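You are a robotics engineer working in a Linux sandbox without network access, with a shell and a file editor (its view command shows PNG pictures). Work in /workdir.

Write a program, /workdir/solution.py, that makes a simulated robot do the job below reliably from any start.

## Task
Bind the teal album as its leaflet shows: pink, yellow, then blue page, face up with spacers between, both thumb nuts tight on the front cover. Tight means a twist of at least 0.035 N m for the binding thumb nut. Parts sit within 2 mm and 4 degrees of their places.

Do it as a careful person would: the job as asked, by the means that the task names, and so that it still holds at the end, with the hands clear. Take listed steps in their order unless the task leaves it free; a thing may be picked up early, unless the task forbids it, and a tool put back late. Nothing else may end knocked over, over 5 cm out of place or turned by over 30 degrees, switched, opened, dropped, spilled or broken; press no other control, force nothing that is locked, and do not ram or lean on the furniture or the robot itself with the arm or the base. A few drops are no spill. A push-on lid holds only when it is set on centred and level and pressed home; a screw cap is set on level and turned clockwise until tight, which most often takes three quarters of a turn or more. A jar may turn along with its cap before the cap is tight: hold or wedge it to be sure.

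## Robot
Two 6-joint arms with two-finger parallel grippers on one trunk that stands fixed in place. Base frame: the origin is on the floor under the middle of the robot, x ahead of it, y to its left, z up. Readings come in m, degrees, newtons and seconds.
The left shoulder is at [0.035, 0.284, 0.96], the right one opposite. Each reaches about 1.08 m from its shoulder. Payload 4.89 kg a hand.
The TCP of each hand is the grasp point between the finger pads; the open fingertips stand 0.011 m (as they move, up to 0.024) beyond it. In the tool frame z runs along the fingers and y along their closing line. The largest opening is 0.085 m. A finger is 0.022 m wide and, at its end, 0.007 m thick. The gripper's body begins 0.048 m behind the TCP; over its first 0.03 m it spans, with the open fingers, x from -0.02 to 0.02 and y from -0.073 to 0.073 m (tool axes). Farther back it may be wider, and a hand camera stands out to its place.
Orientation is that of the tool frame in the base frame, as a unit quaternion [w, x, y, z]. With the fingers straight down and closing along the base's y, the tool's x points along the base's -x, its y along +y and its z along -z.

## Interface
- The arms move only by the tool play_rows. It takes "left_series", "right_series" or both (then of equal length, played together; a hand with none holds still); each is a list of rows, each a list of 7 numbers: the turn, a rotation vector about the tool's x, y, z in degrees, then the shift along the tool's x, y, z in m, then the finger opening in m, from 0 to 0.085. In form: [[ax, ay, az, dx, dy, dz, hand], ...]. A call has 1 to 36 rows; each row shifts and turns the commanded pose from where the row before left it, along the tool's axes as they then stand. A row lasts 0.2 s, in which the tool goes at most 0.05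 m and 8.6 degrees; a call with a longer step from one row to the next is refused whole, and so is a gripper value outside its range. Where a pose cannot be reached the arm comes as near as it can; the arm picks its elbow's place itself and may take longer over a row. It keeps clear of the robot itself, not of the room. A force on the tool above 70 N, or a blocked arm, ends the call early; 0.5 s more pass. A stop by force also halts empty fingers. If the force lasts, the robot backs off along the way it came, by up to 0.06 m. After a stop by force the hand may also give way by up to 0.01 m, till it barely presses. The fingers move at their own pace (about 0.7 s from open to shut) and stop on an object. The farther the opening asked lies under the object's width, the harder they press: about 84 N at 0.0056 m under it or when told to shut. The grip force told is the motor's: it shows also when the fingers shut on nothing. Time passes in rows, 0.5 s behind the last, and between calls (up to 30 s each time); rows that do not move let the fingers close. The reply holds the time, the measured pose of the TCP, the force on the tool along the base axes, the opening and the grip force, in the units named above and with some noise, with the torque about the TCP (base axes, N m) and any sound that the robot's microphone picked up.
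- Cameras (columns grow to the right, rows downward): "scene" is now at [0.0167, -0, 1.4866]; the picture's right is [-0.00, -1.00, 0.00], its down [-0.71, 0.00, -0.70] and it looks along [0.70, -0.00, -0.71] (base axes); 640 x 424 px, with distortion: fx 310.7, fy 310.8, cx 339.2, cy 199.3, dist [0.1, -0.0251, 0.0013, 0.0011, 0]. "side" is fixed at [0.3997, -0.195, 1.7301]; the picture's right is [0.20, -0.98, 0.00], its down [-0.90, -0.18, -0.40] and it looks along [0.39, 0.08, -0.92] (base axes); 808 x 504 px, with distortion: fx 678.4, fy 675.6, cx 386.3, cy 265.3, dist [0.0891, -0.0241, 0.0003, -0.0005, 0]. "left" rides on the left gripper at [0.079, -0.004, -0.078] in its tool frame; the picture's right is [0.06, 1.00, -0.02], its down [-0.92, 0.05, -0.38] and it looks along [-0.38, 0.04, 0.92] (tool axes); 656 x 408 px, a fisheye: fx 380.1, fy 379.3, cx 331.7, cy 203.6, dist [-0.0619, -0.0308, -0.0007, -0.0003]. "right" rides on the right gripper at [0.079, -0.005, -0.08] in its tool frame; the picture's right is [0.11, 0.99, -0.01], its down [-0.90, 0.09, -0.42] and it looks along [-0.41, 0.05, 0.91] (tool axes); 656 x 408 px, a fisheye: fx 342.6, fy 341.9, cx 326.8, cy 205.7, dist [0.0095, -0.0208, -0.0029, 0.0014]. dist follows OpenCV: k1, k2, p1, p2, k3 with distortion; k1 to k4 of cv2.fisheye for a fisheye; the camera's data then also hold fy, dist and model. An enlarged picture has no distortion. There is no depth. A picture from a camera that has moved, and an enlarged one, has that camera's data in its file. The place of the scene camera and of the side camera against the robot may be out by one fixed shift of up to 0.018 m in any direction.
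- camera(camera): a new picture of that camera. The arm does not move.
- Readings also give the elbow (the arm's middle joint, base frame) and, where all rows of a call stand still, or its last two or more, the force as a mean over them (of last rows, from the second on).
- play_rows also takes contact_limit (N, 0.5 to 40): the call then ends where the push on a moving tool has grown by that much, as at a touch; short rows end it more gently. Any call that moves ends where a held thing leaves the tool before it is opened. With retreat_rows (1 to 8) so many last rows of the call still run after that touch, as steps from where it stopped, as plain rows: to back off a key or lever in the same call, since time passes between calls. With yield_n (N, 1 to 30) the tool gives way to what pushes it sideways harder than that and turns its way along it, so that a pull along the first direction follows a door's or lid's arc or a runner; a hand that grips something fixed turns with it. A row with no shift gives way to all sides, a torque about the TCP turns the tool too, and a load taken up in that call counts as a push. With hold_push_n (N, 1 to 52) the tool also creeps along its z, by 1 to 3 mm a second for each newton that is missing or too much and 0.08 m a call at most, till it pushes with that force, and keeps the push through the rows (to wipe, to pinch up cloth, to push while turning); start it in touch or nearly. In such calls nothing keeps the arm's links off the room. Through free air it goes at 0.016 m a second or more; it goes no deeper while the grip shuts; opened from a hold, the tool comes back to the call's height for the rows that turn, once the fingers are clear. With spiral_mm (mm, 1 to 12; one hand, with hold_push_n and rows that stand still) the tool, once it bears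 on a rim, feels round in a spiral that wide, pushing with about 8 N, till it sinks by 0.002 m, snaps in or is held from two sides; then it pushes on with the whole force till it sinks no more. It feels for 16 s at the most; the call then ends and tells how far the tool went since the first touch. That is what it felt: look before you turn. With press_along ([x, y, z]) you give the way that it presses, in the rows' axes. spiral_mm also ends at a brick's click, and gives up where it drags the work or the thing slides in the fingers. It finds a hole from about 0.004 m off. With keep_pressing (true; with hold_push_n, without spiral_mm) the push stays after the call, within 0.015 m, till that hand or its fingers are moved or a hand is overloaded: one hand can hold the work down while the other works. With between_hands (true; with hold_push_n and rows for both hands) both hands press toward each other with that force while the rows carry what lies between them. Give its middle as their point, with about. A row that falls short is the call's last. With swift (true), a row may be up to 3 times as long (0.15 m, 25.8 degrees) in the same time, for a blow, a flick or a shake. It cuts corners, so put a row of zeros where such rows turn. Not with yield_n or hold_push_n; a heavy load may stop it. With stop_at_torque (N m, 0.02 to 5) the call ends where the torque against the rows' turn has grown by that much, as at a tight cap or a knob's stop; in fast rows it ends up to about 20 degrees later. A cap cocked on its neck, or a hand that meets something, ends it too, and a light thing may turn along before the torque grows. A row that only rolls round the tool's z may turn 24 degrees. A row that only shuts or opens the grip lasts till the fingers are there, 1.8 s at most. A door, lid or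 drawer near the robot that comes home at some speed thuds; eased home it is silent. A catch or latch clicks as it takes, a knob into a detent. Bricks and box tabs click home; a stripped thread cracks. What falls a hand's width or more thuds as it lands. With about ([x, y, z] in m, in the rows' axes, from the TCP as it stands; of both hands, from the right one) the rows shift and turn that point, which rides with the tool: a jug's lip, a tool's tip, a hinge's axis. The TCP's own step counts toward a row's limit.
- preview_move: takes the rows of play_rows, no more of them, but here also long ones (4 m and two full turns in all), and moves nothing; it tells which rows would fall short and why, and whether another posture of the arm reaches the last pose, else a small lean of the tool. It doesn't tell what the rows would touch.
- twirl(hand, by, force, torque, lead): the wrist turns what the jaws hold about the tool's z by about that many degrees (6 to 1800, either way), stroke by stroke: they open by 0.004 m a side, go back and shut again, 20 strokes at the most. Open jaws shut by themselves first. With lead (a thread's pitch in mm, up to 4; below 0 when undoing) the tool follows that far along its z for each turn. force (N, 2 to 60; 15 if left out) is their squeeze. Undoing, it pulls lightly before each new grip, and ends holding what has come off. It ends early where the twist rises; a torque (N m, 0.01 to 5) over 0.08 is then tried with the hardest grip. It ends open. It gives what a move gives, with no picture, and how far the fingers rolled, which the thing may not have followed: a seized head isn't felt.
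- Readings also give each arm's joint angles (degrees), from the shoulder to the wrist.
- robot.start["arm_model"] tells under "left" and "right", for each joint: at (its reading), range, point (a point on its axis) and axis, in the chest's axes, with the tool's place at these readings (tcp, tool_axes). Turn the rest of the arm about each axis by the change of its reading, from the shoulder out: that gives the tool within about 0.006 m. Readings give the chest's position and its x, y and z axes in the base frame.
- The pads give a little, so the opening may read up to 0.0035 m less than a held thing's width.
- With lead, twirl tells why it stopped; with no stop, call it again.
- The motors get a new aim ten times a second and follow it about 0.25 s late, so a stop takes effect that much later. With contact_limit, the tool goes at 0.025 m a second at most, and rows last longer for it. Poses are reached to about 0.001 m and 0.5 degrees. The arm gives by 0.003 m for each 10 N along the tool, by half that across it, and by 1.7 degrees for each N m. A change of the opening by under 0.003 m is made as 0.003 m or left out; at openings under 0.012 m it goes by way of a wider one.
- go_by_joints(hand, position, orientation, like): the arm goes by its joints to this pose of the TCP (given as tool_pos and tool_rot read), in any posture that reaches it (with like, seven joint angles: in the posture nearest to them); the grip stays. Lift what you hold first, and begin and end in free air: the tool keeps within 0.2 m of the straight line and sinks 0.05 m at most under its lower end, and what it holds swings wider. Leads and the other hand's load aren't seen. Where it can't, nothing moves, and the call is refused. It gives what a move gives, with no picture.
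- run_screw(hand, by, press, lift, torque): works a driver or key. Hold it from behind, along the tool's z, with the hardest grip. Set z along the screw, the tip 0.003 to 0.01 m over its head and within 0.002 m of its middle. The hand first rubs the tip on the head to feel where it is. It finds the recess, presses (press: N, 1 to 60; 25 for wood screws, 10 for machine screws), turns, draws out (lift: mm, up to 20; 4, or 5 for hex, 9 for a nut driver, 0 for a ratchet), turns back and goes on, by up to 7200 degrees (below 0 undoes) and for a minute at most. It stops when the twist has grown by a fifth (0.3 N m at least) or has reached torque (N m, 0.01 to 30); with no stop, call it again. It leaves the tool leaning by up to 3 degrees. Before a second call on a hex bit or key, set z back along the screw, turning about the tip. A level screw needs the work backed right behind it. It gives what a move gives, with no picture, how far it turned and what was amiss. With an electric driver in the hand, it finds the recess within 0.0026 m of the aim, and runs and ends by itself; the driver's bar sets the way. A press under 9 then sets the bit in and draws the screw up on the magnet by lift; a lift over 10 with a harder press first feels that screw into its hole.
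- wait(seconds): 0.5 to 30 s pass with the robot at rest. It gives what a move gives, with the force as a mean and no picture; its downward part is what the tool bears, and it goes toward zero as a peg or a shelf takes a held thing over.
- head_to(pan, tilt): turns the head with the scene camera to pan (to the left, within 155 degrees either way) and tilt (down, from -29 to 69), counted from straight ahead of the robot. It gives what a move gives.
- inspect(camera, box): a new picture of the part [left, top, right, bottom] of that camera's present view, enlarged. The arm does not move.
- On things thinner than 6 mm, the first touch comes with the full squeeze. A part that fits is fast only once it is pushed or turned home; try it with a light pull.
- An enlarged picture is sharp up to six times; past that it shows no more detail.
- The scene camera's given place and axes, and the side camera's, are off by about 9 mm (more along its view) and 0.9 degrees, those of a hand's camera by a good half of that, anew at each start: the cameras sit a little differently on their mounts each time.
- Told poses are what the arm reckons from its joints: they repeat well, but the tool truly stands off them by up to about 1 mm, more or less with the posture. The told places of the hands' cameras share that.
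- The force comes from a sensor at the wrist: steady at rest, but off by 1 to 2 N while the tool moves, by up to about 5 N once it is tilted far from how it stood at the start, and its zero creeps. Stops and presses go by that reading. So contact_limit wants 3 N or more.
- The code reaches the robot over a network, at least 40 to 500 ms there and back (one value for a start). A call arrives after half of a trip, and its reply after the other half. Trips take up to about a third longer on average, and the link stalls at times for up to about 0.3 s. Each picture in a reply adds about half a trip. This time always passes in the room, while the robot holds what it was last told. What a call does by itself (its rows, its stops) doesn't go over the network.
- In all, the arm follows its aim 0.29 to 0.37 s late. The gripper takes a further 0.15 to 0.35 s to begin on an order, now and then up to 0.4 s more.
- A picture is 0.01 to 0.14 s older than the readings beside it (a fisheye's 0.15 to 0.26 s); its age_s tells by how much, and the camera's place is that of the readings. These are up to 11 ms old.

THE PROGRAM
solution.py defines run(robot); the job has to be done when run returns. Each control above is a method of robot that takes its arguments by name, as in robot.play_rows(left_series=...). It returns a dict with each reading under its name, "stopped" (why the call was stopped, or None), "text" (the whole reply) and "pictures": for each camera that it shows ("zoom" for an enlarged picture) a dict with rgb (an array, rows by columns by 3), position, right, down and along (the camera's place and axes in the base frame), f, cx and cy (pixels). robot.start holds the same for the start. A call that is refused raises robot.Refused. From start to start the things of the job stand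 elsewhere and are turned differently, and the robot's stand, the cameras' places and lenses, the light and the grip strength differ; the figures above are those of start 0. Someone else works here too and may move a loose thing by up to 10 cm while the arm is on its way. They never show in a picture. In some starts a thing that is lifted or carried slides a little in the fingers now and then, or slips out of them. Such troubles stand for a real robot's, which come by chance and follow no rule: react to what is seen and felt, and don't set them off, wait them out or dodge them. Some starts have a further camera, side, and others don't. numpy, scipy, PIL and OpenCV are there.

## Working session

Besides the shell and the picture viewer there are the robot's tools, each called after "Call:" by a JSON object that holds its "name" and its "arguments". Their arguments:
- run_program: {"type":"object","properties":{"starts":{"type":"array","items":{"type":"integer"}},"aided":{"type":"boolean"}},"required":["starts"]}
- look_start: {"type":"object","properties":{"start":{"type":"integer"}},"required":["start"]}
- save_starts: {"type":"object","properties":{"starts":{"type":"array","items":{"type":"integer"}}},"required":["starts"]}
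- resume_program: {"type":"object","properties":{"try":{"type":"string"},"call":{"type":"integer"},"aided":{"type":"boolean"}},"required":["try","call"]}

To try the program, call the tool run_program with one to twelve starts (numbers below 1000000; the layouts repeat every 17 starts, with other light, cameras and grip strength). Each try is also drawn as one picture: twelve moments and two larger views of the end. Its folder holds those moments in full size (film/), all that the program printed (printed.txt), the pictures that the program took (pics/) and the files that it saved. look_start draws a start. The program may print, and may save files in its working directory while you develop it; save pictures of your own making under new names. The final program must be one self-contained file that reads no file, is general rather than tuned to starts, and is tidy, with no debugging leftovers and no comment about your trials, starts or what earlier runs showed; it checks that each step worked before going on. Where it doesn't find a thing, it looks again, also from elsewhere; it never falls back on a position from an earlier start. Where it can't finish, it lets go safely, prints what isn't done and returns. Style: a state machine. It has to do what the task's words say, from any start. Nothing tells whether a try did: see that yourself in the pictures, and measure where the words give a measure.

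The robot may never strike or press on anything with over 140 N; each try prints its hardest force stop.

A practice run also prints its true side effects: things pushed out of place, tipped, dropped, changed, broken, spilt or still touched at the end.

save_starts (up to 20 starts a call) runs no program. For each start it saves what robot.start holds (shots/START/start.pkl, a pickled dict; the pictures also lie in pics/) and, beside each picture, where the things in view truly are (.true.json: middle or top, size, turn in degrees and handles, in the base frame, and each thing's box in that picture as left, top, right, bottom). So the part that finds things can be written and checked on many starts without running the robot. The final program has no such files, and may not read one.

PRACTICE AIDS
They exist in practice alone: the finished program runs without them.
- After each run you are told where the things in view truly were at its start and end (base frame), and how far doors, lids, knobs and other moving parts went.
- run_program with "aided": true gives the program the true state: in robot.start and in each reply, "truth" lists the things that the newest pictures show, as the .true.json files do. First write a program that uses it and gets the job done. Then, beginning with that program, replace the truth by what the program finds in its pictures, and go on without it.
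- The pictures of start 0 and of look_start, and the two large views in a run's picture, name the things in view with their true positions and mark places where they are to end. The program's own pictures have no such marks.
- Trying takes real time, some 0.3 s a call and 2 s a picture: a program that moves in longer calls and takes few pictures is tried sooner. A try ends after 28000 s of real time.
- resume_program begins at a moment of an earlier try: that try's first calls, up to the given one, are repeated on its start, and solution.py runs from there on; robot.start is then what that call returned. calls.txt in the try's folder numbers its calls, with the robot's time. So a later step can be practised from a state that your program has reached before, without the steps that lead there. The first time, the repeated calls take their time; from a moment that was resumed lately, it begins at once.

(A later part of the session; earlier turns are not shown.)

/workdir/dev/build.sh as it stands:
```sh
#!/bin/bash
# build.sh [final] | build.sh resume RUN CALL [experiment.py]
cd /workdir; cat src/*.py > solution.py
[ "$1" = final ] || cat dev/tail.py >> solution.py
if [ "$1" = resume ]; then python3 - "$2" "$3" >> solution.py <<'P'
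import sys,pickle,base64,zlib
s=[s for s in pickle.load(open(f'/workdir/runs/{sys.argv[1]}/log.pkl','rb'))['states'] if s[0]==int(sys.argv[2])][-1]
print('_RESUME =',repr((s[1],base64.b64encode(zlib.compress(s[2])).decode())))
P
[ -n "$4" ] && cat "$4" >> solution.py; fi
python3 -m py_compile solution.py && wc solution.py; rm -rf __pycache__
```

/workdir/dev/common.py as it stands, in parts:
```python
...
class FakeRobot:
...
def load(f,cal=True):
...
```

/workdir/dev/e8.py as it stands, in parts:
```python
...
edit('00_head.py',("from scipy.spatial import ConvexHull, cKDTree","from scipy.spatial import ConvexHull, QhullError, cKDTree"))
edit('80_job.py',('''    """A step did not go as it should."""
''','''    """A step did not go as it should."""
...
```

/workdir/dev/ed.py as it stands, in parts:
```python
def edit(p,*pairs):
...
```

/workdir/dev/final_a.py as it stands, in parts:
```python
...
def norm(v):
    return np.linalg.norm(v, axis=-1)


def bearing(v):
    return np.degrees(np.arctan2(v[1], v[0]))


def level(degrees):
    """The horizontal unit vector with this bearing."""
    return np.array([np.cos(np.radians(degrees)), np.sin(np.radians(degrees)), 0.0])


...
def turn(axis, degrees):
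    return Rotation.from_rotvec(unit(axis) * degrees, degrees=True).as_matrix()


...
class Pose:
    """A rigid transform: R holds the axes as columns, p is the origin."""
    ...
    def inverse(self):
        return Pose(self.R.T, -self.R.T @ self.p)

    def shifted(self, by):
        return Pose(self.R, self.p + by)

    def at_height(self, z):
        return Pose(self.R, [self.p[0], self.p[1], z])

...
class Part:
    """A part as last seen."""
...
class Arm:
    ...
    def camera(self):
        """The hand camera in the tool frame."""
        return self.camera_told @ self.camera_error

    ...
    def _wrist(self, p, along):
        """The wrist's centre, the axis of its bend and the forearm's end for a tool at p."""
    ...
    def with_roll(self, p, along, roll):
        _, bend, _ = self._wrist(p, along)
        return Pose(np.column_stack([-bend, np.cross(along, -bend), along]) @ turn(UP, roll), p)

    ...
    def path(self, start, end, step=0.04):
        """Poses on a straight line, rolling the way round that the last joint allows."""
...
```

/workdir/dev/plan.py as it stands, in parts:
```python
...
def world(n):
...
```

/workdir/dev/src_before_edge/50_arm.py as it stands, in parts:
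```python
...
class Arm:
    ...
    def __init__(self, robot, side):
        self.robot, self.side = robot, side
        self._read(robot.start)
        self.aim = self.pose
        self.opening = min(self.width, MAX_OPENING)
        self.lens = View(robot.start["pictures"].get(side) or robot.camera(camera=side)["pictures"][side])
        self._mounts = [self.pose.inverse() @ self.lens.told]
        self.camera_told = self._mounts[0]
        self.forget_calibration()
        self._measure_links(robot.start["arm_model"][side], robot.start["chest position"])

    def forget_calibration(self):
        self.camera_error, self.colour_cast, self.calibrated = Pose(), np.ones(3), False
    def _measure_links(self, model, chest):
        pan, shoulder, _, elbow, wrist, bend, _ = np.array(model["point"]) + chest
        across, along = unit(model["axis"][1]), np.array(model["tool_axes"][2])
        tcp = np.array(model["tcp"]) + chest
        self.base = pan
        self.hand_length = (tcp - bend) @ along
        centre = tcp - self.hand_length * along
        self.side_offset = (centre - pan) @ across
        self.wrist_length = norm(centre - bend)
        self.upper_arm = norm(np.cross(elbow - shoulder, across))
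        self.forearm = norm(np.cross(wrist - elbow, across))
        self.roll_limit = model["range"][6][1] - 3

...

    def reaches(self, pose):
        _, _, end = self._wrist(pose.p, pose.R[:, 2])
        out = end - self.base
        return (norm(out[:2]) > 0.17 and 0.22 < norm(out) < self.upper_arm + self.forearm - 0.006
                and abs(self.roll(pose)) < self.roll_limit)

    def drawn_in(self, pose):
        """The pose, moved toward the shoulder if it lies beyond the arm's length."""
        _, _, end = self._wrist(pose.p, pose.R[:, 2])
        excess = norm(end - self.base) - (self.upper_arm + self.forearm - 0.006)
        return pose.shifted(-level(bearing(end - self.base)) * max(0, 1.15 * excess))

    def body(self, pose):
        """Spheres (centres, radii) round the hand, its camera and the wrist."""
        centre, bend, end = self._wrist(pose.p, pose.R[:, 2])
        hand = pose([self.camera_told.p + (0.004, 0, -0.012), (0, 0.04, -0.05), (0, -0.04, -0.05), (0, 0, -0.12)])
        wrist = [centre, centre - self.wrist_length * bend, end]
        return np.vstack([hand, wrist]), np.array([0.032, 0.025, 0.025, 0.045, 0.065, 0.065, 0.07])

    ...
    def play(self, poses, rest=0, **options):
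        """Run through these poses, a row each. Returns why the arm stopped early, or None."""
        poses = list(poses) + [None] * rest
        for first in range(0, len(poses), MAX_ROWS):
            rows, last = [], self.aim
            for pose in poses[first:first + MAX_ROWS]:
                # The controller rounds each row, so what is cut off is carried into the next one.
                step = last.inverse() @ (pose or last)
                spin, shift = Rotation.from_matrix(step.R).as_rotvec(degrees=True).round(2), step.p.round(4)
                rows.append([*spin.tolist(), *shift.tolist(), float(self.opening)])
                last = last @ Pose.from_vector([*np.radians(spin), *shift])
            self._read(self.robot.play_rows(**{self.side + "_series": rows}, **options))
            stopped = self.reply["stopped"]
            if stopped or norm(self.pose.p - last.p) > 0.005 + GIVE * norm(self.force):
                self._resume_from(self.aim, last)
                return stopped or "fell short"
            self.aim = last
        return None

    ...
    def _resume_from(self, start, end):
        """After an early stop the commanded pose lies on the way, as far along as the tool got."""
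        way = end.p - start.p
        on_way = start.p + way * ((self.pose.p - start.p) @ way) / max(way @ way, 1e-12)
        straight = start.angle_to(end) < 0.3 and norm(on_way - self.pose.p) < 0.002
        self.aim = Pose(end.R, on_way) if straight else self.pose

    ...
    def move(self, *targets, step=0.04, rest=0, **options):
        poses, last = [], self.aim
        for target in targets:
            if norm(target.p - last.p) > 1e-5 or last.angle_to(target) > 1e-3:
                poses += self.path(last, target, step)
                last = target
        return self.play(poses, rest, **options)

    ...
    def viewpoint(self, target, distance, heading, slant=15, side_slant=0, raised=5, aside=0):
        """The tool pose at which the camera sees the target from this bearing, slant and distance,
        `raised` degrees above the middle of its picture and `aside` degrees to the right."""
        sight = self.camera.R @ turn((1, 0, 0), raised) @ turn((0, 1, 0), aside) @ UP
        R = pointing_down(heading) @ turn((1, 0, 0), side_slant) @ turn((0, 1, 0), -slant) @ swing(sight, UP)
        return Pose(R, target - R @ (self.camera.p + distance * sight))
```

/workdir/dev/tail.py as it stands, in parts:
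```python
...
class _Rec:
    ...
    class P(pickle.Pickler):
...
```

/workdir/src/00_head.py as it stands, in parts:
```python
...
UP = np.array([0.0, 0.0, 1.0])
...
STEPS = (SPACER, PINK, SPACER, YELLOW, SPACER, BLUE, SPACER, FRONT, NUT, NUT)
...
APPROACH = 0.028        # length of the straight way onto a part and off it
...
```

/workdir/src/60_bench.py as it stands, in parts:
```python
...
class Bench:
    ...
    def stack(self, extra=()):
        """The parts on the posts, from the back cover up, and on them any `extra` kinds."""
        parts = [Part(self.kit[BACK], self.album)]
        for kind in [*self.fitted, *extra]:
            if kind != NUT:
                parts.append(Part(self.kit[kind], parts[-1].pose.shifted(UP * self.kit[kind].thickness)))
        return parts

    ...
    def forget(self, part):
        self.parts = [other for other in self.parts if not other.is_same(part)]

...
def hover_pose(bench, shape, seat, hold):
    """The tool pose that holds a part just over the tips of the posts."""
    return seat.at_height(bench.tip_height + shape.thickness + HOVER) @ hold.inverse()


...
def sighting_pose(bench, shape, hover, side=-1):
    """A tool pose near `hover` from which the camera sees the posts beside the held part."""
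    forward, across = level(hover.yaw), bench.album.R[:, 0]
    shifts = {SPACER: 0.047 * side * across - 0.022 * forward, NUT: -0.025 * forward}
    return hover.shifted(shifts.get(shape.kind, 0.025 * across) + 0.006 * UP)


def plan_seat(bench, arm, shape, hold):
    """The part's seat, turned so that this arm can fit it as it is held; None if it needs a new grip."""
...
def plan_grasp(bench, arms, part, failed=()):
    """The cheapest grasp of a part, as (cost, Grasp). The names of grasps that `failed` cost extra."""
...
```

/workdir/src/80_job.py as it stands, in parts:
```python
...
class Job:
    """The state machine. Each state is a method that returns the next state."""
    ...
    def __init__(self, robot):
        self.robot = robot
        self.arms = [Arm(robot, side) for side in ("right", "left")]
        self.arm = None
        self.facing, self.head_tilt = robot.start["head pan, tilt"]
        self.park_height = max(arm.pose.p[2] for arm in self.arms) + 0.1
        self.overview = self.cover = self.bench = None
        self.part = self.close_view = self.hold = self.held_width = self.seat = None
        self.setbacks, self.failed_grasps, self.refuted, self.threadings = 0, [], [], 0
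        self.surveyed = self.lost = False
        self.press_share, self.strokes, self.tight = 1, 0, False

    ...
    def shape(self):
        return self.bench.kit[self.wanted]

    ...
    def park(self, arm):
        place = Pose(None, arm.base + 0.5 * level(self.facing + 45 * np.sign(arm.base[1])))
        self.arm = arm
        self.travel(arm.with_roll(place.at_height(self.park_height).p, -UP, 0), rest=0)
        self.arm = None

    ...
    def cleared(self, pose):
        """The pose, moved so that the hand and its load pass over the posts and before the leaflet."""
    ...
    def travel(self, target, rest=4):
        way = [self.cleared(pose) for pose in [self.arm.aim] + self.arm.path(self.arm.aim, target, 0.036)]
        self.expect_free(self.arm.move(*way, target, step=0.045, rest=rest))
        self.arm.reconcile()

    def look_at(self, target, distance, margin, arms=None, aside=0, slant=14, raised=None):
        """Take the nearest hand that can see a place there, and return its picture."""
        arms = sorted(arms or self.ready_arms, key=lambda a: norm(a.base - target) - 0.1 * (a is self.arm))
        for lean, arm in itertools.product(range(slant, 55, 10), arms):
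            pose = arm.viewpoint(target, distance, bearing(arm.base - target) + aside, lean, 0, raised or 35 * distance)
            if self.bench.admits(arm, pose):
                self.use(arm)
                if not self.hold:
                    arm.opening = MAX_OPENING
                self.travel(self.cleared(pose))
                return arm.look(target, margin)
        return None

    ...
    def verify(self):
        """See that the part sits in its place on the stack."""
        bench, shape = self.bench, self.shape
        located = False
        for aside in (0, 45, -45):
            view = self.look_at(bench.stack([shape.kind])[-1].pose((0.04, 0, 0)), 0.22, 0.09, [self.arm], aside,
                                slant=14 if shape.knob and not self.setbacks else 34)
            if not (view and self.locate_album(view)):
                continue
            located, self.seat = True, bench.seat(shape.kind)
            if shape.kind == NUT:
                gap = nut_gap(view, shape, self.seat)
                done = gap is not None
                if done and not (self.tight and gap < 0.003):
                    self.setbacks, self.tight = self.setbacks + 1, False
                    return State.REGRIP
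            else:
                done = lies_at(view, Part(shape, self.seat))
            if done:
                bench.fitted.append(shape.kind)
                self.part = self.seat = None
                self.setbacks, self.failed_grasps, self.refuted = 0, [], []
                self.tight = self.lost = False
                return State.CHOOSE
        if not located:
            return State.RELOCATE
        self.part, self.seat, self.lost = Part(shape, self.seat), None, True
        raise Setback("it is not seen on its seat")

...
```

```bash
cd /workdir; sed -e 's/the arm would meet //g; s/every row is in reach/ok/g; s/ degrees; [a-z ]*//g; s/(row [0-9]*: //g' runs/033_start76/printed.txt | cut -c1-230 | head -32
```

```text
Park -74 [-89.7, -1.3, 0.0, 85.7, 84.5, 89.9, 0.0]
Text ok ['stopped', 'text', 'ok', 'pictures']
L 0.35 -0.41 ok /6 | joint 3 at its end (1 is at the shoulder) /6
L 0.3 -0.41 the other arm; short by 0.035 m and 2.0/7 | the other arm; short by 0.015 m and 2.0/7
L 0.25 -0.41 the other arm; short by 0.039 m and 2.0/8 | the other arm; short by 0.027 m and 3.0/8
L 0.35 -0.47 joint 3 at its end (1 is at the shoulder) /7 | joint 3 at its end (1 is at the shoulder) /7
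L 0.3 -0.33 ok /7 | the other arm; short by 0.031 m and 3.0/6
L 0.25 -0.33 the other arm; short by 0.039 m and 2.0/8 | the other arm; short by 0.037 m and 4.0/7
Park -100 [-115.7, -1.1, 0.0, 85.6, 84.4, 89.9, -0.3]
L 0.35 -0.41 ok /6 | joint 3 at its end (1 is at the shoulder) /6
L 0.3 -0.41 ok /7 | the other arm; short by 0.027 m and 3.0/7
L 0.25 -0.41 the other arm; short by 0.036 m and 2.0/8 | the other arm; short by 0.034 m and 3.0/8
L 0.35 -0.47 joint 3 at its end (1 is at the shoulder) /7 | joint 3 at its end (1 is at the shoulder) /7
L 0.3 -0.33 ok /7 | ok /6
L 0.25 -0.33 ok /8 | ok /7
Park -125 [-140.7, -1.0, 0.0, 85.5, 84.3, 89.7, -0.1]
L 0.35 -0.41 ok /6 | joint 3 at its end (1 is at the shoulder) /6
L 0.3 -0.41 ok /7 | ok /7
L 0.25 -0.41 ok /8 | the other arm; short by 0.012 m and 1.0/8
L 0.35 -0.47 joint 3 at its end (1 is at the shoulder) /7 | joint 3 at its end (1 is at the shoulder) /7
L 0.3 -0.33 ok /7 | ok /6
L 0.25 -0.33 ok /8 | ok /7
R 0.37 0 ['ok /5', 'ok /13', 'ok /11']
R 0.37 0.1 ['ok /3', 'ok /13', 'ok /11']
R 0.35 0 ['ok /5', 'ok /13', 'ok /11']
R 0.35 0.1 ['ok /4', 'ok /13', 'ok /11']
R 0.33 0 ["the robot's body; short by 0.004 m and 0.0/5", "the robot's body; short by 0.004 m and 2.0/13", "the robot's body; short by 0.004 m and 1.0/11"]
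R 0.33 0.1 ['ok /4', 'ok /13', 'ok /11']
R 0.31 0 ["the robot's body; short by 0.024 m and 2.0/6", "the robot's body; short by 0.008 m and 4.0/14", "the robot's body; short by 0.023 m and 7.0/10"]
R 0.31 0.1 ['ok /5', 'ok /14', 'ok /10']
R 0.29 0 ["the robot's body; short by 0.041 m and 5.0/6", "the robot's body; short by 0.011 m and 5.0/15", "the robot's body; short by 0.02 m and 5.0/10"]
R 0.29 0.1 ['ok /5', 'ok /15', 'ok /10']
```

```bash
cd /workdir/dev; cp -r ../src src_before_reach; cat > x5.py <<'E'
def _pv(arm, *targets):
    rows, last = [], arm.aim
    for target in targets:
        for pose in arm.path(last, target, 0.045)[::-2][::-1]:
            step = last.inverse() @ pose
            rows.append([*Rotation.from_matrix(step.R).as_rotvec(degrees=True).tolist(), *step.p.tolist(), 0.03]); last = pose
    return arm.robot.preview_move(**{arm.side + '_series': rows})
def _x(job):
    from scipy.optimize import brentq
    right, left = job.arms
    z = job.bench.mat.p[2] + 0.024
    job.park(left)
    job.arm = right
    right.opening = 0.03
    job.travel(right.with_roll(np.array([0.5, -0.42, 0.9]), -UP, 0))
    def pose_at(b, along, out, roll, dz=0):
        f = lambda r: Pose(None, right.base + r * level(b)).at_height(z + dz).p
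        g = lambda r: norm((right._wrist(f(r), along)[2] - right.base)[:2]) - out
        r = next(r for r in np.arange(0.6, 0.05, -0.001) if g(r) < 0) + 0.001
        return right.with_roll(f(r), along, roll), r
    for b in (-35, 0, 35):
        for tb, t in ((0, 0), (0, 15), (180, 15), (180, 30), (90, 20), (-90, 20)):
            along = -UP * np.cos(np.radians(t)) + level(b + tb) * np.sin(np.radians(t))
            res = []
            for out in (0.14, 0.15, 0.16, 0.17):
                s = ''
                for roll in (0, 160):
                    p, r = pose_at(b, along, out, roll)
                    s += '+' if _pv(right, pose_at(b, along, 0.22, roll, 0.03)[0], p)['ok'] else '-'
                res.append(f'{r:.3f}{s}')
            print('I', b, tb, t, *res)
    job.park(right)
    for pan in (-80, -135):
        job.robot.head_to(pan=pan, tilt=20); job.robot.camera(camera='scene')
_EXPERIMENT = _x
E
./build.sh resume 032_start76 361 dev/x5.py
```

```text
  2327  13618 157428 solution.py
```

Call:
{"name": "resume_program", "arguments": {"try": "032_start76", "call": 361}}

```text
start 76: the program ran to its end; ended at 861 s after 3 calls; force stops 0; side effects: none; picture: runs/034_start76/film.png
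truly, at the start (base frame, m): spacer strip middle [0.339, -0.011, 0.741], turned 108.0 degrees; pink album page middle [0.505, -0.551, 0.748], turned -86.0 degrees; spacer strip middle [0.517, -0.016, 0.741], turned -106.0 degrees; yellow album page middle [0.378, -0.199, 0.748], turned -89.0 degrees; spacer strip middle [0.356, -0.726, 0.741], turned 80.0 degrees; blue album page middle [0.501, -0.198, 0.748], turned -92.0 degrees; spacer strip middle [0.544, -0.723, 0.744], turned 159.0 degrees; album front cover middle [0.357, -0.576, 0.748], turned -107.0 degrees; binding thumb nut middle [0.331, -0.327, 0.748], turned -177.0 degrees; binding thumb nut middle [0.348, -0.409, 0.748], turned -13.0 degrees; album back cover middle [0.465, -0.377, 0.768], turned -89.0 degrees; album parts board middle [0.442, -0.376, 0.74], turned -89.0 degrees; album leaflet middle [0.721, -0.267, 0.87], turned -94.0 degrees; red type wheel middle [0.56, -0.875, 0.742], turned 172.0 degrees; green type wheel middle [0.691, -0.819, 0.745], turned 85.0 degrees
truly, at the end (base frame, m): spacer strip middle [0.465, -0.325, 0.75], turned 91.0 degrees; pink album page middle [0.465, -0.375, 0.758], turned -89.0 degrees; spacer strip middle [0.464, -0.325, 0.769], turned -89.0 degrees; yellow album page middle [0.465, -0.375, 0.767], turned -89.0 degrees; spacer strip middle [0.464, -0.325, 0.759], turned 91.0 degrees; blue album page middle [0.465, -0.375, 0.777], turned -89.0 degrees; spacer strip middle [0.465, -0.325, 0.778], turned -89.0 degrees; album front cover middle [0.465, -0.377, 0.787], turned -89.0 degrees; binding thumb nut middle [0.491, -0.324, 0.791], turned -36.0 degrees; binding thumb nut middle [0.348, -0.41, 0.748], turned -13.0 degrees; album back cover middle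 [0.465, -0.377, 0.768], turned -89.0 degrees; album parts board middle [0.442, -0.376, 0.74], turned -89.0 degrees; album leaflet middle [0.721, -0.267, 0.87], turned -94.0 degrees
Traceback (most recent call last):
  File "solution.py", line 2277, in run
    if _EXPERIMENT: state = _EXPERIMENT(job) or State.END
                            ~~~~~~~~~~~^^^^^
  File "solution.py", line 2321, in _x
    s += '+' if _pv(right, pose_at(b, along, 0.22, roll, 0.03)[0], p)['ok'] else '-'
                ~~~~~~~~~~~~~~~~~~~~~~~~~~~~~~~~~~~~~~~~~~~~~~~~~~~~~^^^^^^
KeyError: 'ok'
```

Call:
{"name": "save_starts", "arguments": {"starts": [1708,1725,1742,1759,1776,1793,1810,1827,1844,1861,1878,1895]}}

```text
shots/1708: start.pkl, pics/000_scene.true.json, pics/000_right.true.json, pics/000_left.true.json, pics/000_side.true.json
shots/1725: start.pkl, pics/000_scene.true.json, pics/000_right.true.json, pics/000_left.true.json, pics/000_side.true.json
shots/1742: start.pkl, pics/000_scene.true.json, pics/000_right.true.json, pics/000_left.true.json, pics/000_side.true.json
shots/1759: start.pkl, pics/000_scene.true.json, pics/000_right.true.json, pics/000_left.true.json, pics/000_side.true.json
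shots/1776: start.pkl, pics/000_scene.true.json, pics/000_right.true.json, pics/000_left.true.json, pics/000_side.true.json
shots/1793: start.pkl, pics/000_scene.true.json, pics/000_right.true.json, pics/000_left.true.json, pics/000_side.true.json
shots/1810: start.pkl, pics/000_scene.true.json, pics/000_right.true.json, pics/000_left.true.json, pics/000_side.true.json
shots/1827: start.pkl, pics/000_scene.true.json, pics/000_right.true.json, pics/000_left.true.json, pics/000_side.true.json
shots/1844: start.pkl, pics/000_scene.true.json, pics/000_right.true.json, pics/000_left.true.json, pics/000_side.true.json
shots/1861: start.pkl, pics/000_scene.true.json, pics/000_right.true.json, pics/000_left.true.json, pics/000_side.true.json
shots/1878: start.pkl, pics/000_scene.true.json, pics/000_right.true.json, pics/000_left.true.json, pics/000_side.true.json
shots/1895: start.pkl, pics/000_scene.true.json, pics/000_right.true.json, pics/000_left.true.json, pics/000_side.true.json
```

```bash
cd /workdir; python3 - <<'E'
import json,glob,numpy as np
for n in [1708, 1725, 1742, 1759, 1776, 1793, 1810, 1827, 1844, 1861, 1878, 1895]:
    s=set()
    for f in glob.glob(f'shots/{n}/pics/*.true.json'):
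        d=json.load(open(f)); d=d if isinstance(d,list) else d.get('things',d)
        for t in d:
            c=t.get('centre')
            if c and 'board' not in t['name']: s.add((round(float(np.hypot(c[0]-.06,c[1]+.42)),3),t['name'].split()[-1],round(c[0],3),round(c[1],3)))
    print(n,sorted(s)[:3])
E
cd dev; sed -i "s/p)\['ok'\]/p).get('ok')/" x5.py; ./build.sh resume 032_start76 361 dev/x5.py
```

```text
1708 [(0.287, 'nut', 0.331, -0.327), (0.288, 'nut', 0.348, -0.409), (0.335, 'cover', 0.357, -0.576)]
1725 [(0.287, 'nut', 0.331, -0.327), (0.288, 'nut', 0.348, -0.409), (0.335, 'cover', 0.357, -0.576)]
1742 [(0.287, 'nut', 0.331, -0.327), (0.288, 'nut', 0.348, -0.409), (0.335, 'cover', 0.357, -0.576)]
1759 [(0.287, 'nut', 0.331, -0.327), (0.288, 'nut', 0.348, -0.409), (0.335, 'cover', 0.357, -0.576)]
1776 [(0.287, 'nut', 0.331, -0.327), (0.288, 'nut', 0.348, -0.409), (0.335, 'cover', 0.357, -0.576)]
1793 [(0.287, 'nut', 0.331, -0.327), (0.288, 'nut', 0.348, -0.409), (0.335, 'cover', 0.357, -0.576)]
1810 [(0.287, 'nut', 0.331, -0.327), (0.288, 'nut', 0.348, -0.409), (0.335, 'cover', 0.357, -0.576)]
1827 [(0.287, 'nut', 0.331, -0.327), (0.288, 'nut', 0.348, -0.409), (0.335, 'cover', 0.357, -0.576)]
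1844 [(0.287, 'nut', 0.331, -0.327), (0.288, 'nut', 0.348, -0.409), (0.335, 'cover', 0.357, -0.576)]
1861 [(0.287, 'nut', 0.331, -0.327), (0.288, 'nut', 0.348, -0.409), (0.335, 'cover', 0.357, -0.576)]
1878 [(0.287, 'nut', 0.331, -0.327), (0.288, 'nut', 0.348, -0.409), (0.335, 'cover', 0.357, -0.576)]
1895 [(0.287, 'nut', 0.331, -0.327), (0.288, 'nut', 0.348, -0.409), (0.335, 'cover', 0.357, -0.576)]
  2327  13618 157432 solution.py
```

Call:
{"name": "resume_program", "arguments": {"try": "032_start76", "call": 361}}

```text
start 76: the program ran to its end; ended at 898 s after 151 calls; force stops 0; side effects: none; picture: runs/036_start76/film.png
truly, at the start (base frame, m): spacer strip middle [0.339, -0.011, 0.741], turned 108.0 degrees; pink album page middle [0.505, -0.551, 0.748], turned -86.0 degrees; spacer strip middle [0.517, -0.016, 0.741], turned -106.0 degrees; yellow album page middle [0.378, -0.199, 0.748], turned -89.0 degrees; spacer strip middle [0.356, -0.726, 0.741], turned 80.0 degrees; blue album page middle [0.501, -0.198, 0.748], turned -92.0 degrees; spacer strip middle [0.544, -0.723, 0.744], turned 159.0 degrees; album front cover middle [0.357, -0.576, 0.748], turned -107.0 degrees; binding thumb nut middle [0.331, -0.327, 0.748], turned -177.0 degrees; binding thumb nut middle [0.348, -0.409, 0.748], turned -13.0 degrees; album back cover middle [0.465, -0.377, 0.768], turned -89.0 degrees; album parts board middle [0.442, -0.376, 0.74], turned -89.0 degrees; album leaflet middle [0.721, -0.267, 0.87], turned -94.0 degrees; red type wheel middle [0.56, -0.875, 0.742], turned 172.0 degrees; green type wheel middle [0.691, -0.819, 0.745], turned 85.0 degrees
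truly, at the end (base frame, m): spacer strip middle [0.465, -0.325, 0.75], turned 91.0 degrees; pink album page middle [0.465, -0.375, 0.758], turned -89.0 degrees; spacer strip middle [0.464, -0.325, 0.769], turned -89.0 degrees; yellow album page middle [0.465, -0.375, 0.767], turned -89.0 degrees; spacer strip middle [0.464, -0.325, 0.759], turned 91.0 degrees; blue album page middle [0.465, -0.375, 0.777], turned -89.0 degrees; spacer strip middle [0.465, -0.325, 0.778], turned -89.0 degrees; album front cover middle [0.465, -0.377, 0.787], turned -89.0 degrees; binding thumb nut middle [0.491, -0.324, 0.791], turned -36.0 degrees; binding thumb nut middle [0.348, -0.41, 0.748], turned -13.0 degrees
I -35 0 0 0.275-- 0.284-- 0.293-- 0.302--
I -35 0 15 0.336-- 0.344-- 0.353-- 0.362--
I -35 180 15 0.210-- 0.219-- 0.228-- 0.237--
I -35 180 30 0.145-- 0.154-- 0.162-- 0.171--
I -35 90 20 0.260-- 0.269-- 0.278-- 0.288--
I -35 -90 20 0.262-- 0.272-- 0.281-- 0.290--
I 0 0 0 0.275-- 0.284-- 0.293-- 0.302--
I 0 0 15 0.336-- 0.344-- 0.353-- 0.362--
I 0 180 15 0.210-- 0.219-- 0.228-- 0.237--
I 0 180 30 0.145-- 0.154-- 0.162-- 0.171--
I 0 90 20 0.260-- 0.269-- 0.278-- 0.288--
I 0 -90 20 0.262-- 0.272-- 0.281-- 0.290--
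I 35 0 0 0.275-- 0.284-- 0.293-- 0.302--
I 35 0 15 0.336-- 0.344-- 0.353-- 0.362--
I 35 180 15 0.210-- 0.219-- 0.228-- 0.237--
I 35 180 30 0.145-- 0.154-- 0.162-- 0.171--
I 35 90 20 0.260-- 0.269-- 0.278-- 0.288--
I 35 -90 20 0.262-- 0.272-- 0.281-- 0.290--
```

```bash
cd /workdir/dev; sed -i "s/p).get('ok')/p)['text'].startswith('every row')/" x5.py; ./build.sh resume 032_start76 361 dev/x5.py
```

```text
  2327  13619 157454 solution.py
```

Call:
{"name": "resume_program", "arguments": {"try": "032_start76", "call": 361}}

```text
start 76: the program ran to its end; ended at 898 s after 151 calls; force stops 0; side effects: none; picture: runs/037_start76/film.png
truly, at the start (base frame, m): spacer strip middle [0.339, -0.011, 0.741], turned 108.0 degrees; pink album page middle [0.505, -0.551, 0.748], turned -86.0 degrees; spacer strip middle [0.517, -0.016, 0.741], turned -106.0 degrees; yellow album page middle [0.378, -0.199, 0.748], turned -89.0 degrees; spacer strip middle [0.356, -0.726, 0.741], turned 80.0 degrees; blue album page middle [0.501, -0.198, 0.748], turned -92.0 degrees; spacer strip middle [0.544, -0.723, 0.744], turned 159.0 degrees; album front cover middle [0.357, -0.576, 0.748], turned -107.0 degrees; binding thumb nut middle [0.331, -0.327, 0.748], turned -177.0 degrees; binding thumb nut middle [0.348, -0.409, 0.748], turned -13.0 degrees; album back cover middle [0.465, -0.377, 0.768], turned -89.0 degrees; album parts board middle [0.442, -0.376, 0.74], turned -89.0 degrees; album leaflet middle [0.721, -0.267, 0.87], turned -94.0 degrees; red type wheel middle [0.56, -0.875, 0.742], turned 172.0 degrees; green type wheel middle [0.691, -0.819, 0.745], turned 85.0 degrees
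truly, at the end (base frame, m): spacer strip middle [0.465, -0.325, 0.75], turned 91.0 degrees; pink album page middle [0.465, -0.375, 0.758], turned -89.0 degrees; spacer strip middle [0.464, -0.325, 0.769], turned -89.0 degrees; yellow album page middle [0.465, -0.375, 0.767], turned -89.0 degrees; spacer strip middle [0.464, -0.325, 0.759], turned 91.0 degrees; blue album page middle [0.465, -0.375, 0.777], turned -89.0 degrees; spacer strip middle [0.465, -0.325, 0.778], turned -89.0 degrees; album front cover middle [0.465, -0.377, 0.787], turned -89.0 degrees; binding thumb nut middle [0.491, -0.324, 0.791], turned -36.0 degrees; binding thumb nut middle [0.348, -0.41, 0.748], turned -13.0 degrees
I -35 0 0 0.275++ 0.284++ 0.293++ 0.302++
I -35 0 15 0.336-- 0.344++ 0.353++ 0.362++
I -35 180 15 0.210++ 0.219++ 0.228++ 0.237++
I -35 180 30 0.145-- 0.154-- 0.162-+ 0.171++
I -35 90 20 0.260++ 0.269++ 0.278++ 0.288++
I -35 -90 20 0.262-- 0.272++ 0.281++ 0.290++
I 0 0 0 0.275++ 0.284++ 0.293++ 0.302++
I 0 0 15 0.336-- 0.344++ 0.353++ 0.362++
I 0 180 15 0.210++ 0.219++ 0.228++ 0.237++
I 0 180 30 0.145++ 0.154++ 0.162++ 0.171++
I 0 90 20 0.260++ 0.269++ 0.278++ 0.288++
I 0 -90 20 0.262-- 0.272++ 0.281++ 0.290++
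I 35 0 0 0.275++ 0.284++ 0.293++ 0.302++
I 35 0 15 0.336-- 0.344++ 0.353++ 0.362++
I 35 180 15 0.210++ 0.219++ 0.228++ 0.237++
I 35 180 30 0.145-- 0.154+- 0.162++ 0.171++
I 35 90 20 0.260++ 0.269++ 0.278++ 0.288++
I 35 -90 20 0.262-- 0.272++ 0.281++ 0.290++
```

```bash
cd /workdir; python3 - <<'E'
import json,glob,numpy as np,pickle
seen={}
for d0 in sorted(glob.glob('shots/*'),key=lambda s:int(s.split('/')[1])):
    n=int(d0.split('/')[1])
    if n%17 in seen: continue
    T={}
    for f in glob.glob(f'{d0}/pics/*.true.json'):
        d=json.load(open(f)); d=d if isinstance(d,list) else d.get('things',d)
        for t in d:
            if t.get('centre'): T[(t['name'],tuple(np.round(t['centre'],3)))]=t
    b=[t for t in T.values() if 'board' in t['name']][0]
    s=pickle.load(open(d0+'/start.pkl','rb'))
    seen[n%17]=1
    print(n%17,np.round(b['centre'],3),round(b['yaw']),np.round(b['size'],3),s['head pan, tilt'],s['chest position'][2],np.round(s['left_tool_pos'],2),np.round(s['right_tool_pos'],2))
E
cat dev/plan.py | head -40
```

```text
0 [ 0.775 -0.047  0.745] -48 [0.646 0.252 0.006] [0.0, 45.4] 0.9601 [0.62 0.18 1.02] [ 0.52 -0.21  1.02]
1 [0.698 0.083 0.741] -41 [0.664 0.25  0.006] [14.3, 50.6] 0.96 [0.6  0.35 1.07] [ 0.58 -0.15  0.99]
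2 [0.659 0.113 0.749] -40 [0.629 0.25  0.006] [10.0, 50.3] 0.9602 [0.61 0.3  1.02] [ 0.65 -0.16  1.04]
3 [0.77  0.017 0.737] -43 [0.657 0.25  0.006] [2.8, 46.4] 0.9599 [0.62 0.26 1.04] [ 0.6  -0.18  1.  ]
4 [0.677 0.087 0.734] -40 [0.654 0.259 0.006] [9.8, 52.3] 0.9601 [0.56 0.35 1.  ] [ 0.6  -0.18  1.07]
5 [ 0.761 -0.01   0.745] -52 [0.655 0.258 0.006] [2.3, 46.9] 0.9597 [0.53 0.18 1.01] [ 0.67 -0.23  1.04]
6 [0.646 0.052 0.75 ] -42 [0.658 0.266 0.006] [7.6, 51.8] 0.9599 [0.56 0.27 1.08] [ 0.55 -0.11  1.04]
7 [0.716 0.072 0.737] -39 [0.645 0.253 0.006] [7.8, 48.4] 0.96 [0.58 0.38 1.08] [ 0.68 -0.2   1.01]
8 [ 0.442 -0.376  0.74 ] -89 [0.633 0.255 0.006] [-39.4, 56.9] 0.9601 [ 0.56 -0.03  1.07] [ 0.46 -0.56  0.98]
9 [0.693 0.067 0.734] -41 [0.647 0.256 0.006] [13.8, 54.5] 0.9599 [0.52 0.35 1.  ] [ 0.53 -0.18  1.05]
10 [0.775 0.007 0.733] -50 [0.668 0.266 0.006] [3.5, 47.8] 0.9601 [0.56 0.19 1.07] [ 0.69 -0.29  1.03]
11 [0.709 0.021 0.744] -43 [0.673 0.253 0.006] [8.1, 47.3] 0.9602 [0.52 0.21 1.01] [ 0.64 -0.29  1.02]
12 [ 0.599 -0.471  0.739] -85 [0.633 0.262 0.006] [-34.6, 47.8] 0.96 [ 0.56 -0.08  1.03] [ 0.45 -0.49  1.01]
13 [ 0.67  -0.116  0.741] -47 [0.647 0.249 0.006] [-7.6, 49.5] 0.96 [0.6  0.12 1.08] [ 0.59 -0.37  1.  ]
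14 [ 0.68  -0.133  0.739] -49 [0.638 0.268 0.006] [-5.1, 51.7] 0.9601 [0.54 0.15 1.08] [ 0.57 -0.48  1.  ]
15 [ 0.613 -0.057  0.75 ] -48 [0.652 0.261 0.006] [-1.0, 50.2] 0.96 [0.66 0.22 1.06] [ 0.57 -0.29  1.01]
16 [ 0.723 -0.02   0.753] -43 [0.672 0.254 0.006] [3.4, 50.3] 0.96 [0.59 0.25 1.04] [ 0.71 -0.32  0.99]
from common import *
import json
def truth(n):
    T={}
    for f in glob.glob(f'/workdir/shots/{n}/pics/*.true.json'):
        d=json.load(open(f))
        for t in (d if isinstance(d,list) else d['things']): T[(t['name'],tuple(t['centre']))]=t
    return list(T.values())
def world(n):
    T=truth(n);th=lambda s:[t for t in T if s in t['name']]
    st=pickle.load(open(f'/workdir/shots/{n}/start.pkl','rb'));arms=[Arm(FakeRobot(st),s) for s in('left','right')]
    b=th('parts board')[0];zm=b['foot_top_z'][1];mat=Pose(turn(UP,b['yaw']),[*b['centre'][:2],zm])
    kit=Kit((th('cover')[0])['size'][0])
    B=Bench(kit,mat,np.array(b['size'][:2]),mat@Pose(None,np.array([.002,.024,.003])-kit[BACK].middle))
    for k,s in ((SPACER,'spacer'),(PINK,'pink album'),(YELLOW,'yellow album'),(BLUE,'blue album'),(FRONT,'front'),(NUT,'binding')):
        for t in th(s): B.parts.append(Part(kit[k],Pose(turn(UP,t['yaw']),[*t['centre'][:2],(t['foot_top_z'][0] if not t['tilt'] else zm)+kit[k].thickness])@Pose(None,-kit[k].middle)))
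    return B,[a for a in arms if a.reaches(a.with_roll(B.album.p,-UP,0))]
if __name__=='__main__':
  for n in range(17):
    B,arms=world(n);o=[];t=time.time()
    for p in B.parts:
        c,g=plan_grasp(B,arms,p)
        o.append(p.kind[:3]+(' NONE' if g is None else ' %s %.1f'%(g.arm.side[0],c)+(' p%.0f s%.0f t%d%s'%(np.degrees(np.arcsin(g.hold.R[0,2])),g.name[2]*1e3,g.twist,'' if plan_seat(B,g.arm,p.shape,g.hold) else ' RE') if c>2.6 else '')))
    print(n,len(arms),'%.1fs'%(time.time()-t),' | '.join(o))
```

```bash
cd /workdir/dev; cat ed.py; python3 - <<'E'
from ed import *
edit('50_arm.py',
("""        self._measure_links(robot.start["arm_model"][side], robot.start["chest position"])
""","""        self._measure_links(robot.start["arm_model"][side], robot.start["chest position"])
        self.pillars, self.unreached = [self.base], []
"""),
(("    def reaches(self, pose):","    def drawn_in(self, pose):"),
'''    def keep_clear_of(self, other):
        """Note the upright parts of the robot that the hand can meet while the other arm stands as it does."""
        centre, bend, end = other._wrist(other.aim.p, other.aim.R[:, 2])
        self.pillars = [self.base, other.base, other.base + centre - other.wrist_length * bend - end]

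    def reaches(self, pose):
        """Whether the arm can take this pose; not so where it has fallen short twice."""
        centre, _, end = self._wrist(pose.p, pose.R[:, 2])
        out = end - self.base
        if norm(out[:2]) < 0.15 or norm(out) > self.length or abs(self.roll(pose)) > self.roll_limit:
            return False
        centres, radii = self.body(pose)
        return (min((norm((centres - pillar)[:, :2]) - radii).min() for pillar in self.pillars) > 0.09
                and sum(norm(centre - other) < 0.03 for other in self.unreached) < 2)

'''),
("""        self.upper_arm = norm(np.cross(elbow - shoulder, across))
        self.forearm = norm(np.cross(wrist - elbow, across))
""","""        self.length = norm(np.cross([elbow - shoulder, wrist - elbow], across)).sum() - 0.006
"""),
("""        excess = norm(end - self.base) - (self.upper_arm + self.forearm - 0.006)
""","""        excess = norm(end - self.base) - self.length
"""),
)
E
grep -n "upper_arm\|forearm\b" ../src/*.py; sed -n 75,110p ../src/50_arm.py; grep -n "def norm" -A3 ../src/10_geometry.py
```

```text
def edit(p,*pairs):
    p='/workdir/src/'+p; s=open(p).read()
    for a,b in pairs:
        if isinstance(a,tuple):
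            i=s.index(a[0]); j=s.index(a[1],i) if a[1] else len(s); s=s[:i]+b+s[j:]
        else:
            assert s.count(a)==1,(p,a,s.count(a)); s=s.replace(a,b)
    open(p,'w').write(s)
../src/50_arm.py:75:        """The wrist's centre, the axis of its bend and the forearm's end for a tool at p."""
        """The wrist's centre, the axis of its bend and the forearm's end for a tool at p."""
        centre = p - self.hand_length * along
        out = centre - self.base
        lean = np.degrees(np.arcsin(np.clip(self.side_offset / norm(out[:2]), -1, 1)))
        across = level(bearing(out) - lean + 90)
        bend = unit(np.cross(along, across))
        return centre, bend, centre - self.wrist_length * bend - self.side_offset * across

    def roll(self, pose):
        """The last joint's angle at this pose, counted about the tool's z."""
        _, bend, _ = self._wrist(pose.p, pose.R[:, 2])
        return -bearing(pose.R.T @ -bend)

    def with_roll(self, p, along, roll):
        _, bend, _ = self._wrist(p, along)
        return Pose(np.column_stack([-bend, np.cross(along, -bend), along]) @ turn(UP, roll), p)

    def keep_clear_of(self, other):
        """Note the upright parts of the robot that the hand can meet while the other arm stands as it does."""
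        centre, bend, end = other._wrist(other.aim.p, other.aim.R[:, 2])
        self.pillars = [self.base, other.base, other.base + centre - other.wrist_length * bend - end]

    def reaches(self, pose):
        """Whether the arm can take this pose; not so where it has fallen short twice."""
        centre, _, end = self._wrist(pose.p, pose.R[:, 2])
        out = end - self.base
        if norm(out[:2]) < 0.15 or norm(out) > self.length or abs(self.roll(pose)) > self.roll_limit:
            return False
        centres, radii = self.body(pose)
        return (min((norm((centres - pillar)[:, :2]) - radii).min() for pillar in self.pillars) > 0.09
                and sum(norm(centre - other) < 0.03 for other in self.unreached) < 2)

    def drawn_in(self, pose):
        """The pose, moved toward the shoulder if it lies beyond the arm's length."""
        _, _, end = self._wrist(pose.p, pose.R[:, 2])
        excess = norm(end - self.base) - self.length
10:def norm(v):
11-    return np.linalg.norm(v, axis=-1)
12-
13-
```

```bash
cd /workdir/dev; python3 - <<'E'
from ed import *
edit('50_arm.py',
("self.pillars, self.unreached = [self.base], []","self.pillars, self.unreached = [], []"),
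(("    def keep_clear_of(self, other):","    def body(self, pose):"),
'''    def keep_clear_of(self, other):
        """Note where the other arm's foot and upper arm stand while it is parked."""
        centre, bend, end = other._wrist(other.aim.p, other.aim.R[:, 2])
        self.pillars = [other.base, other.base + centre - other.wrist_length * bend - end]

    def is_cramped(self, pose):
        """Whether the arm would have to fold into itself."""
        centre, _, end = self._wrist(pose.p, pose.R[:, 2])
        return norm((end - self.base) * (1, 1, 0.85)) < 0.155 or norm(([centre, pose.p] - self.base)[:, :2]).min() < 0.2

    def reaches(self, pose):
        """Whether the arm can take this pose; not so where it has fallen short twice."""
        centre, _, end = self._wrist(pose.p, pose.R[:, 2])
        if norm(end - self.base) > self.length or self.is_cramped(pose) or abs(self.roll(pose)) > self.roll_limit:
            return False
        centres, radii = self.body(pose)
        return (all((norm((centres - pillar)[:, :2]) - radii).min() > 0.09 for pillar in self.pillars)
                and sum(norm(centre - other) < 0.03 for other in self.unreached) < 2)

    def within_reach(self, pose):
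        """The pose, moved toward the shoulder or away from it if the arm cannot stretch or fold so far."""
        while self.is_cramped(pose):
            pose = pose.shifted(0.003 * level(bearing(pose.p - self.base)))
        _, _, end = self._wrist(pose.p, pose.R[:, 2])
        excess = norm(end - self.base) - self.length
        return pose.shifted(-level(bearing(end - self.base)) * max(0, 1.15 * excess))

'''),
("""        poses = list(poses) + [None] * rest
""","""        goal, poses = poses[-1:], poses + [None] * rest
"""),
("""                self._resume_from(self.aim, last)
""","""                self._resume_from(self.aim, last)
                if "out of reach" in self.reply["text"]:
                    self.unreached += [pose(-self.hand_length * UP) for pose in goal]
"""),
)
edit('80_job.py',
("""        self.arm = None

    def use""","""        self.arms[1 - self.arms.index(arm)].keep_clear_of(arm)
        self.arm = None

    def use"""),
("itertools.product(range(slant, 55, 10), arms)","itertools.product([*range(slant, 55, 10), *range(slant - 10, -30, -10)], arms)"),
("""                self.setbacks, self.failed_grasps, self.refuted = 0, [], []
""","""                self.setbacks, self.failed_grasps, self.refuted, self.arm.unreached = 0, [], [], []
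"""),
)
E
sed -i 's/drawn_in/within_reach/g' ../src/80_job.py; grep -n "within_reach\|\.play(" ../src/*.py; awk 'length>120{print FILENAME": "FNR}' ../src/*.py
cat > mc.py <<'E'
from common import *
import plan as P
from multiprocessing import Pool
def true_ok(a,pose,other):
    c,_,e=a._wrist(pose.p,pose.R[:,2]);o=e-a.base
    if norm(o)>a.length+0.0055: return 'far'
    if norm(o*(1,1,.85))<0.148 or norm((c-a.base)[:2])<0.16: return 'in'
    cs,rs=a.body(pose)
    if any((norm((cs-p)[:,:2])-rs).min()<0.08 for p in a.pillars): return 'other'
def trial(arg):
    n,x,y,yaw=arg
    B,_=P.world(n);st=pickle.load(open(f'/workdir/shots/{n}/start.pkl','rb'))
    if x is not None:
        M=Pose(turn(UP,yaw),[x,y,B.mat.p[2]])@B.mat.inverse()
        B.mat,B.album,B.parts=M@B.mat,M@B.album,[Part(p.shape,M@p.pose) for p in B.parts]
    j=Job(FakeRobot(st));j.facing=float(np.clip(bearing(B.mat.p)+np.random.default_rng(n).uniform(-8,8),-55,55));bad=[];tag=['']
    def patch(a):
        def play(poses,rest=0,**k):
            for p in poses:
                w=true_ok(a,p,None)
                if w: bad.append(f'{tag[0]}:{a.side[0]}:{w}');break
            if poses: a.aim=a.pose=poses[-1]
        a.play=play;a.look=lambda *x:True
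    for a in j.arms: patch(a)
    for a in j.arms: a.aim=a.pose=a.with_roll(Pose(None,a.base+.5*level(j.facing)).at_height(1.05).p,-UP,0);j.park(a)
    j.cover=Pose(B.album.R,B.stack()[0].middle)
    arms=sorted(j.arms,key=lambda a:norm(a.base-j.cover.p))
    for a in reversed(arms):
        if a is not arms[0] and norm((a.base-j.cover.p)[:2])>.92: continue
        tag[0]='cal';j.use(a);k=0
        for d,aside,*ang in j.CALIBRATION_VIEWS:
            p=a.viewpoint(j.cover.p,d,bearing(a.base-j.cover.p)+aside,*ang)
            if not k or norm(a.within_reach(p).p-p.p)<.03: j.travel(j.cleared(a.within_reach(p)));k+=1
        if k<7: bad.append(f'cal{a.side[0]}{k}')
        a.calibrated=True;j.bench=B
    tag[0]='sur'
    for s in(-.42,0,.42):
        if not j.look_at(B.mat((s*B.mat_size[0],0,0)),.38,.25): bad.append('nosurvey')
    tag[0]='search'
    for s in (-0.56,-0.28,0,0.28,0.56):
        for t in(-.1,.08):
            if not j.look_at(B.mat((s*B.mat_size[0],t,0)),.3,.19) and abs(s)<.5: bad.append('nosearch')
    for kind in STEPS:
        tag[0]=kind[:3]
        c,g,p=min(((*plan_grasp(B,j.ready_arms,p),p) for p in j.candidates),key=lambda t:t[0])
        if g is None: bad.append(kind[:3]+':nograsp')
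        else:
            if not j.look_at(p.middle,.21,.05,[g.arm]): bad.append(kind[:3]+':noview');j.use(g.arm)
            j.travel((p.pose@g.hold.inverse()).shifted(UP*APPROACH));j.hold=g.hold
            seat=plan_seat(B,g.arm,p.shape,g.hold)
            if seat is None: bad.append(kind[:3]+':regrip')
            else:
                hv=hover_pose(B,p.shape,seat,g.hold)
                j.travel(j.cleared(sighting_pose(B,p.shape,hv)));g.arm.move(hv)
            j.hold=None
            if not j.look_at(B.album((.04,0,0)),.22,.09,[g.arm],slant=14 if p.shape.knob else 34): bad.append(kind[:3]+':noverify')
        B.forget(p);B.fitted.append(kind)
    j.use(None)
    return arg,sorted(set(bad))
if __name__=='__main__':
    rng=np.random.default_rng(0);mode=sys.argv[1]
    if mode=='known': args=[(n,None,None,None) for n in range(17)]
    if mode=='B': args=[(k%17,round(rng.uniform(.38,.66),2),round(rng.uniform(-.58,-.25),2),round(rng.uniform(-97,-80))) for k in range(51)]
    if mode=='A': args=[(k%17,round(rng.uniform(.56,.82),2),round(rng.uniform(-.18,.16),2),round(rng.uniform(-55,-36))) for k in range(51)]
    with Pool(4) as pool:
        for a,b in sorted(pool.map(trial,args),key=lambda r:r[0][1] or 0):
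            if b: print(a,*b)
E
nproc; time python3 mc.py known; echo B; python3 mc.py B; echo A; python3 mc.py A
```

```text
../src/50_arm.py:111:    def within_reach(self, pose):
../src/50_arm.py:179:        return self.play(poses, rest, **options)
../src/50_arm.py:184:        return self.play([self.aim.shifted(direction * s) for s in steps], contact_limit=limit)
../src/50_arm.py:194:        return self.play(poses, rest=3)
../src/50_arm.py:201:        return self.play([axis @ Pose(turn(UP, a)) @ axis.inverse() @ self.aim for a in angles], **options)
../src/50_arm.py:205:        self.play([self.aim @ Pose(turn(UP, degrees))])
../src/50_arm.py:223:        self.play([], rest=4)
../src/80_job.py:122:            return arm.within_reach(pose.at_height(self.park_height))
../src/80_job.py:131:        return arm.within_reach(pose.shifted(shift))
../src/80_job.py:153:        self.expect_free(self.arm.move(self.arm.within_reach(self.arm.aim.shifted(direction * distance)), step=0.012))
../src/80_job.py:186:            pose = arm.within_reach(pose) if not sightings or norm(arm.within_reach(pose).p - pose.p) < 0.03 else None
../src/80_job.py:655:        arm.play([], rest=3)
2
(1, None, None, None) spa:regrip
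(3, None, None, None) spa:nograsp
(5, None, None, None) spa:nograsp spa:regrip
(7, None, None, None) spa:nograsp
(11, None, None, None) spa:regrip
(16, None, None, None) fro:regrip
B
(1, 0.38, -0.31, -81) cal:l:other thu:regrip
(16, 0.38, -0.46, -96) thu:regrip
(2, 0.39, -0.34, -87) cal:l:other thu:regrip
(3, 0.39, -0.34, -97) cal:l:other thu:regrip
(16, 0.4, -0.31, -84) cal:l:other thu:regrip
(5, 0.4, -0.3, -96) cal:l:other spa:regrip thu:regrip
(7, 0.41, -0.36, -86) spa:nograsp thu:regrip
(6, 0.41, -0.37, -81) thu:regrip
(15, 0.42, -0.26, -82) cal:l:other
(5, 0.43, -0.3, -88) cal:l:other spa:regrip thu:regrip
(5, 0.44, -0.27, -91) cal:l:other spa:regrip
(0, 0.45, -0.29, -96) cal:l:other
(9, 0.46, -0.39, -88) call5
(7, 0.5, -0.26, -89) spa:nograsp
(7, 0.54, -0.49, -93) spa:nograsp
(2, 0.55, -0.34, -88) call6
A
(5, 0.58, 0.11, -54) spa:regrip
(7, 0.59, 0.05, -43) spa:nograsp
(5, 0.61, 0.11, -45) spa:regrip
(5, 0.61, 0.14, -48) spa:regrip
(7, 0.67, 0.14, -46) spa:nograsp
(8, 0.67, 0.03, -36) spa:noview spa:regrip
(11, 0.67, 0.1, -43) spa:regrip
(7, 0.71, -0.09, -50) spa:nograsp
(8, 0.72, -0.05, -36) spa:nograsp
(11, 0.75, -0.0, -49) spa:regrip
(0, 0.77, 0.13, -50) spa:nograsp
(15, 0.77, -0.04, -39) spa:nograsp
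(14, 0.78, 0.15, -37) spa:nograsp
(15, 0.79, -0.1, -43) spa:nograsp
(8, 0.79, -0.1, -53) spa:nograsp
(3, 0.8, 0.1, -55) fro:regrip spa:nograsp
(12, 0.8, -0.14, -41) spa:nograsp
(13, 0.8, 0.15, -55) spa:nograsp
(12, 0.81, -0.05, -45) spa:nograsp
(9, 0.82, 0.05, -43) fro:regrip pin:regrip
real	0m34.433s
user	1m7.571s
sys	0m0.210s
```

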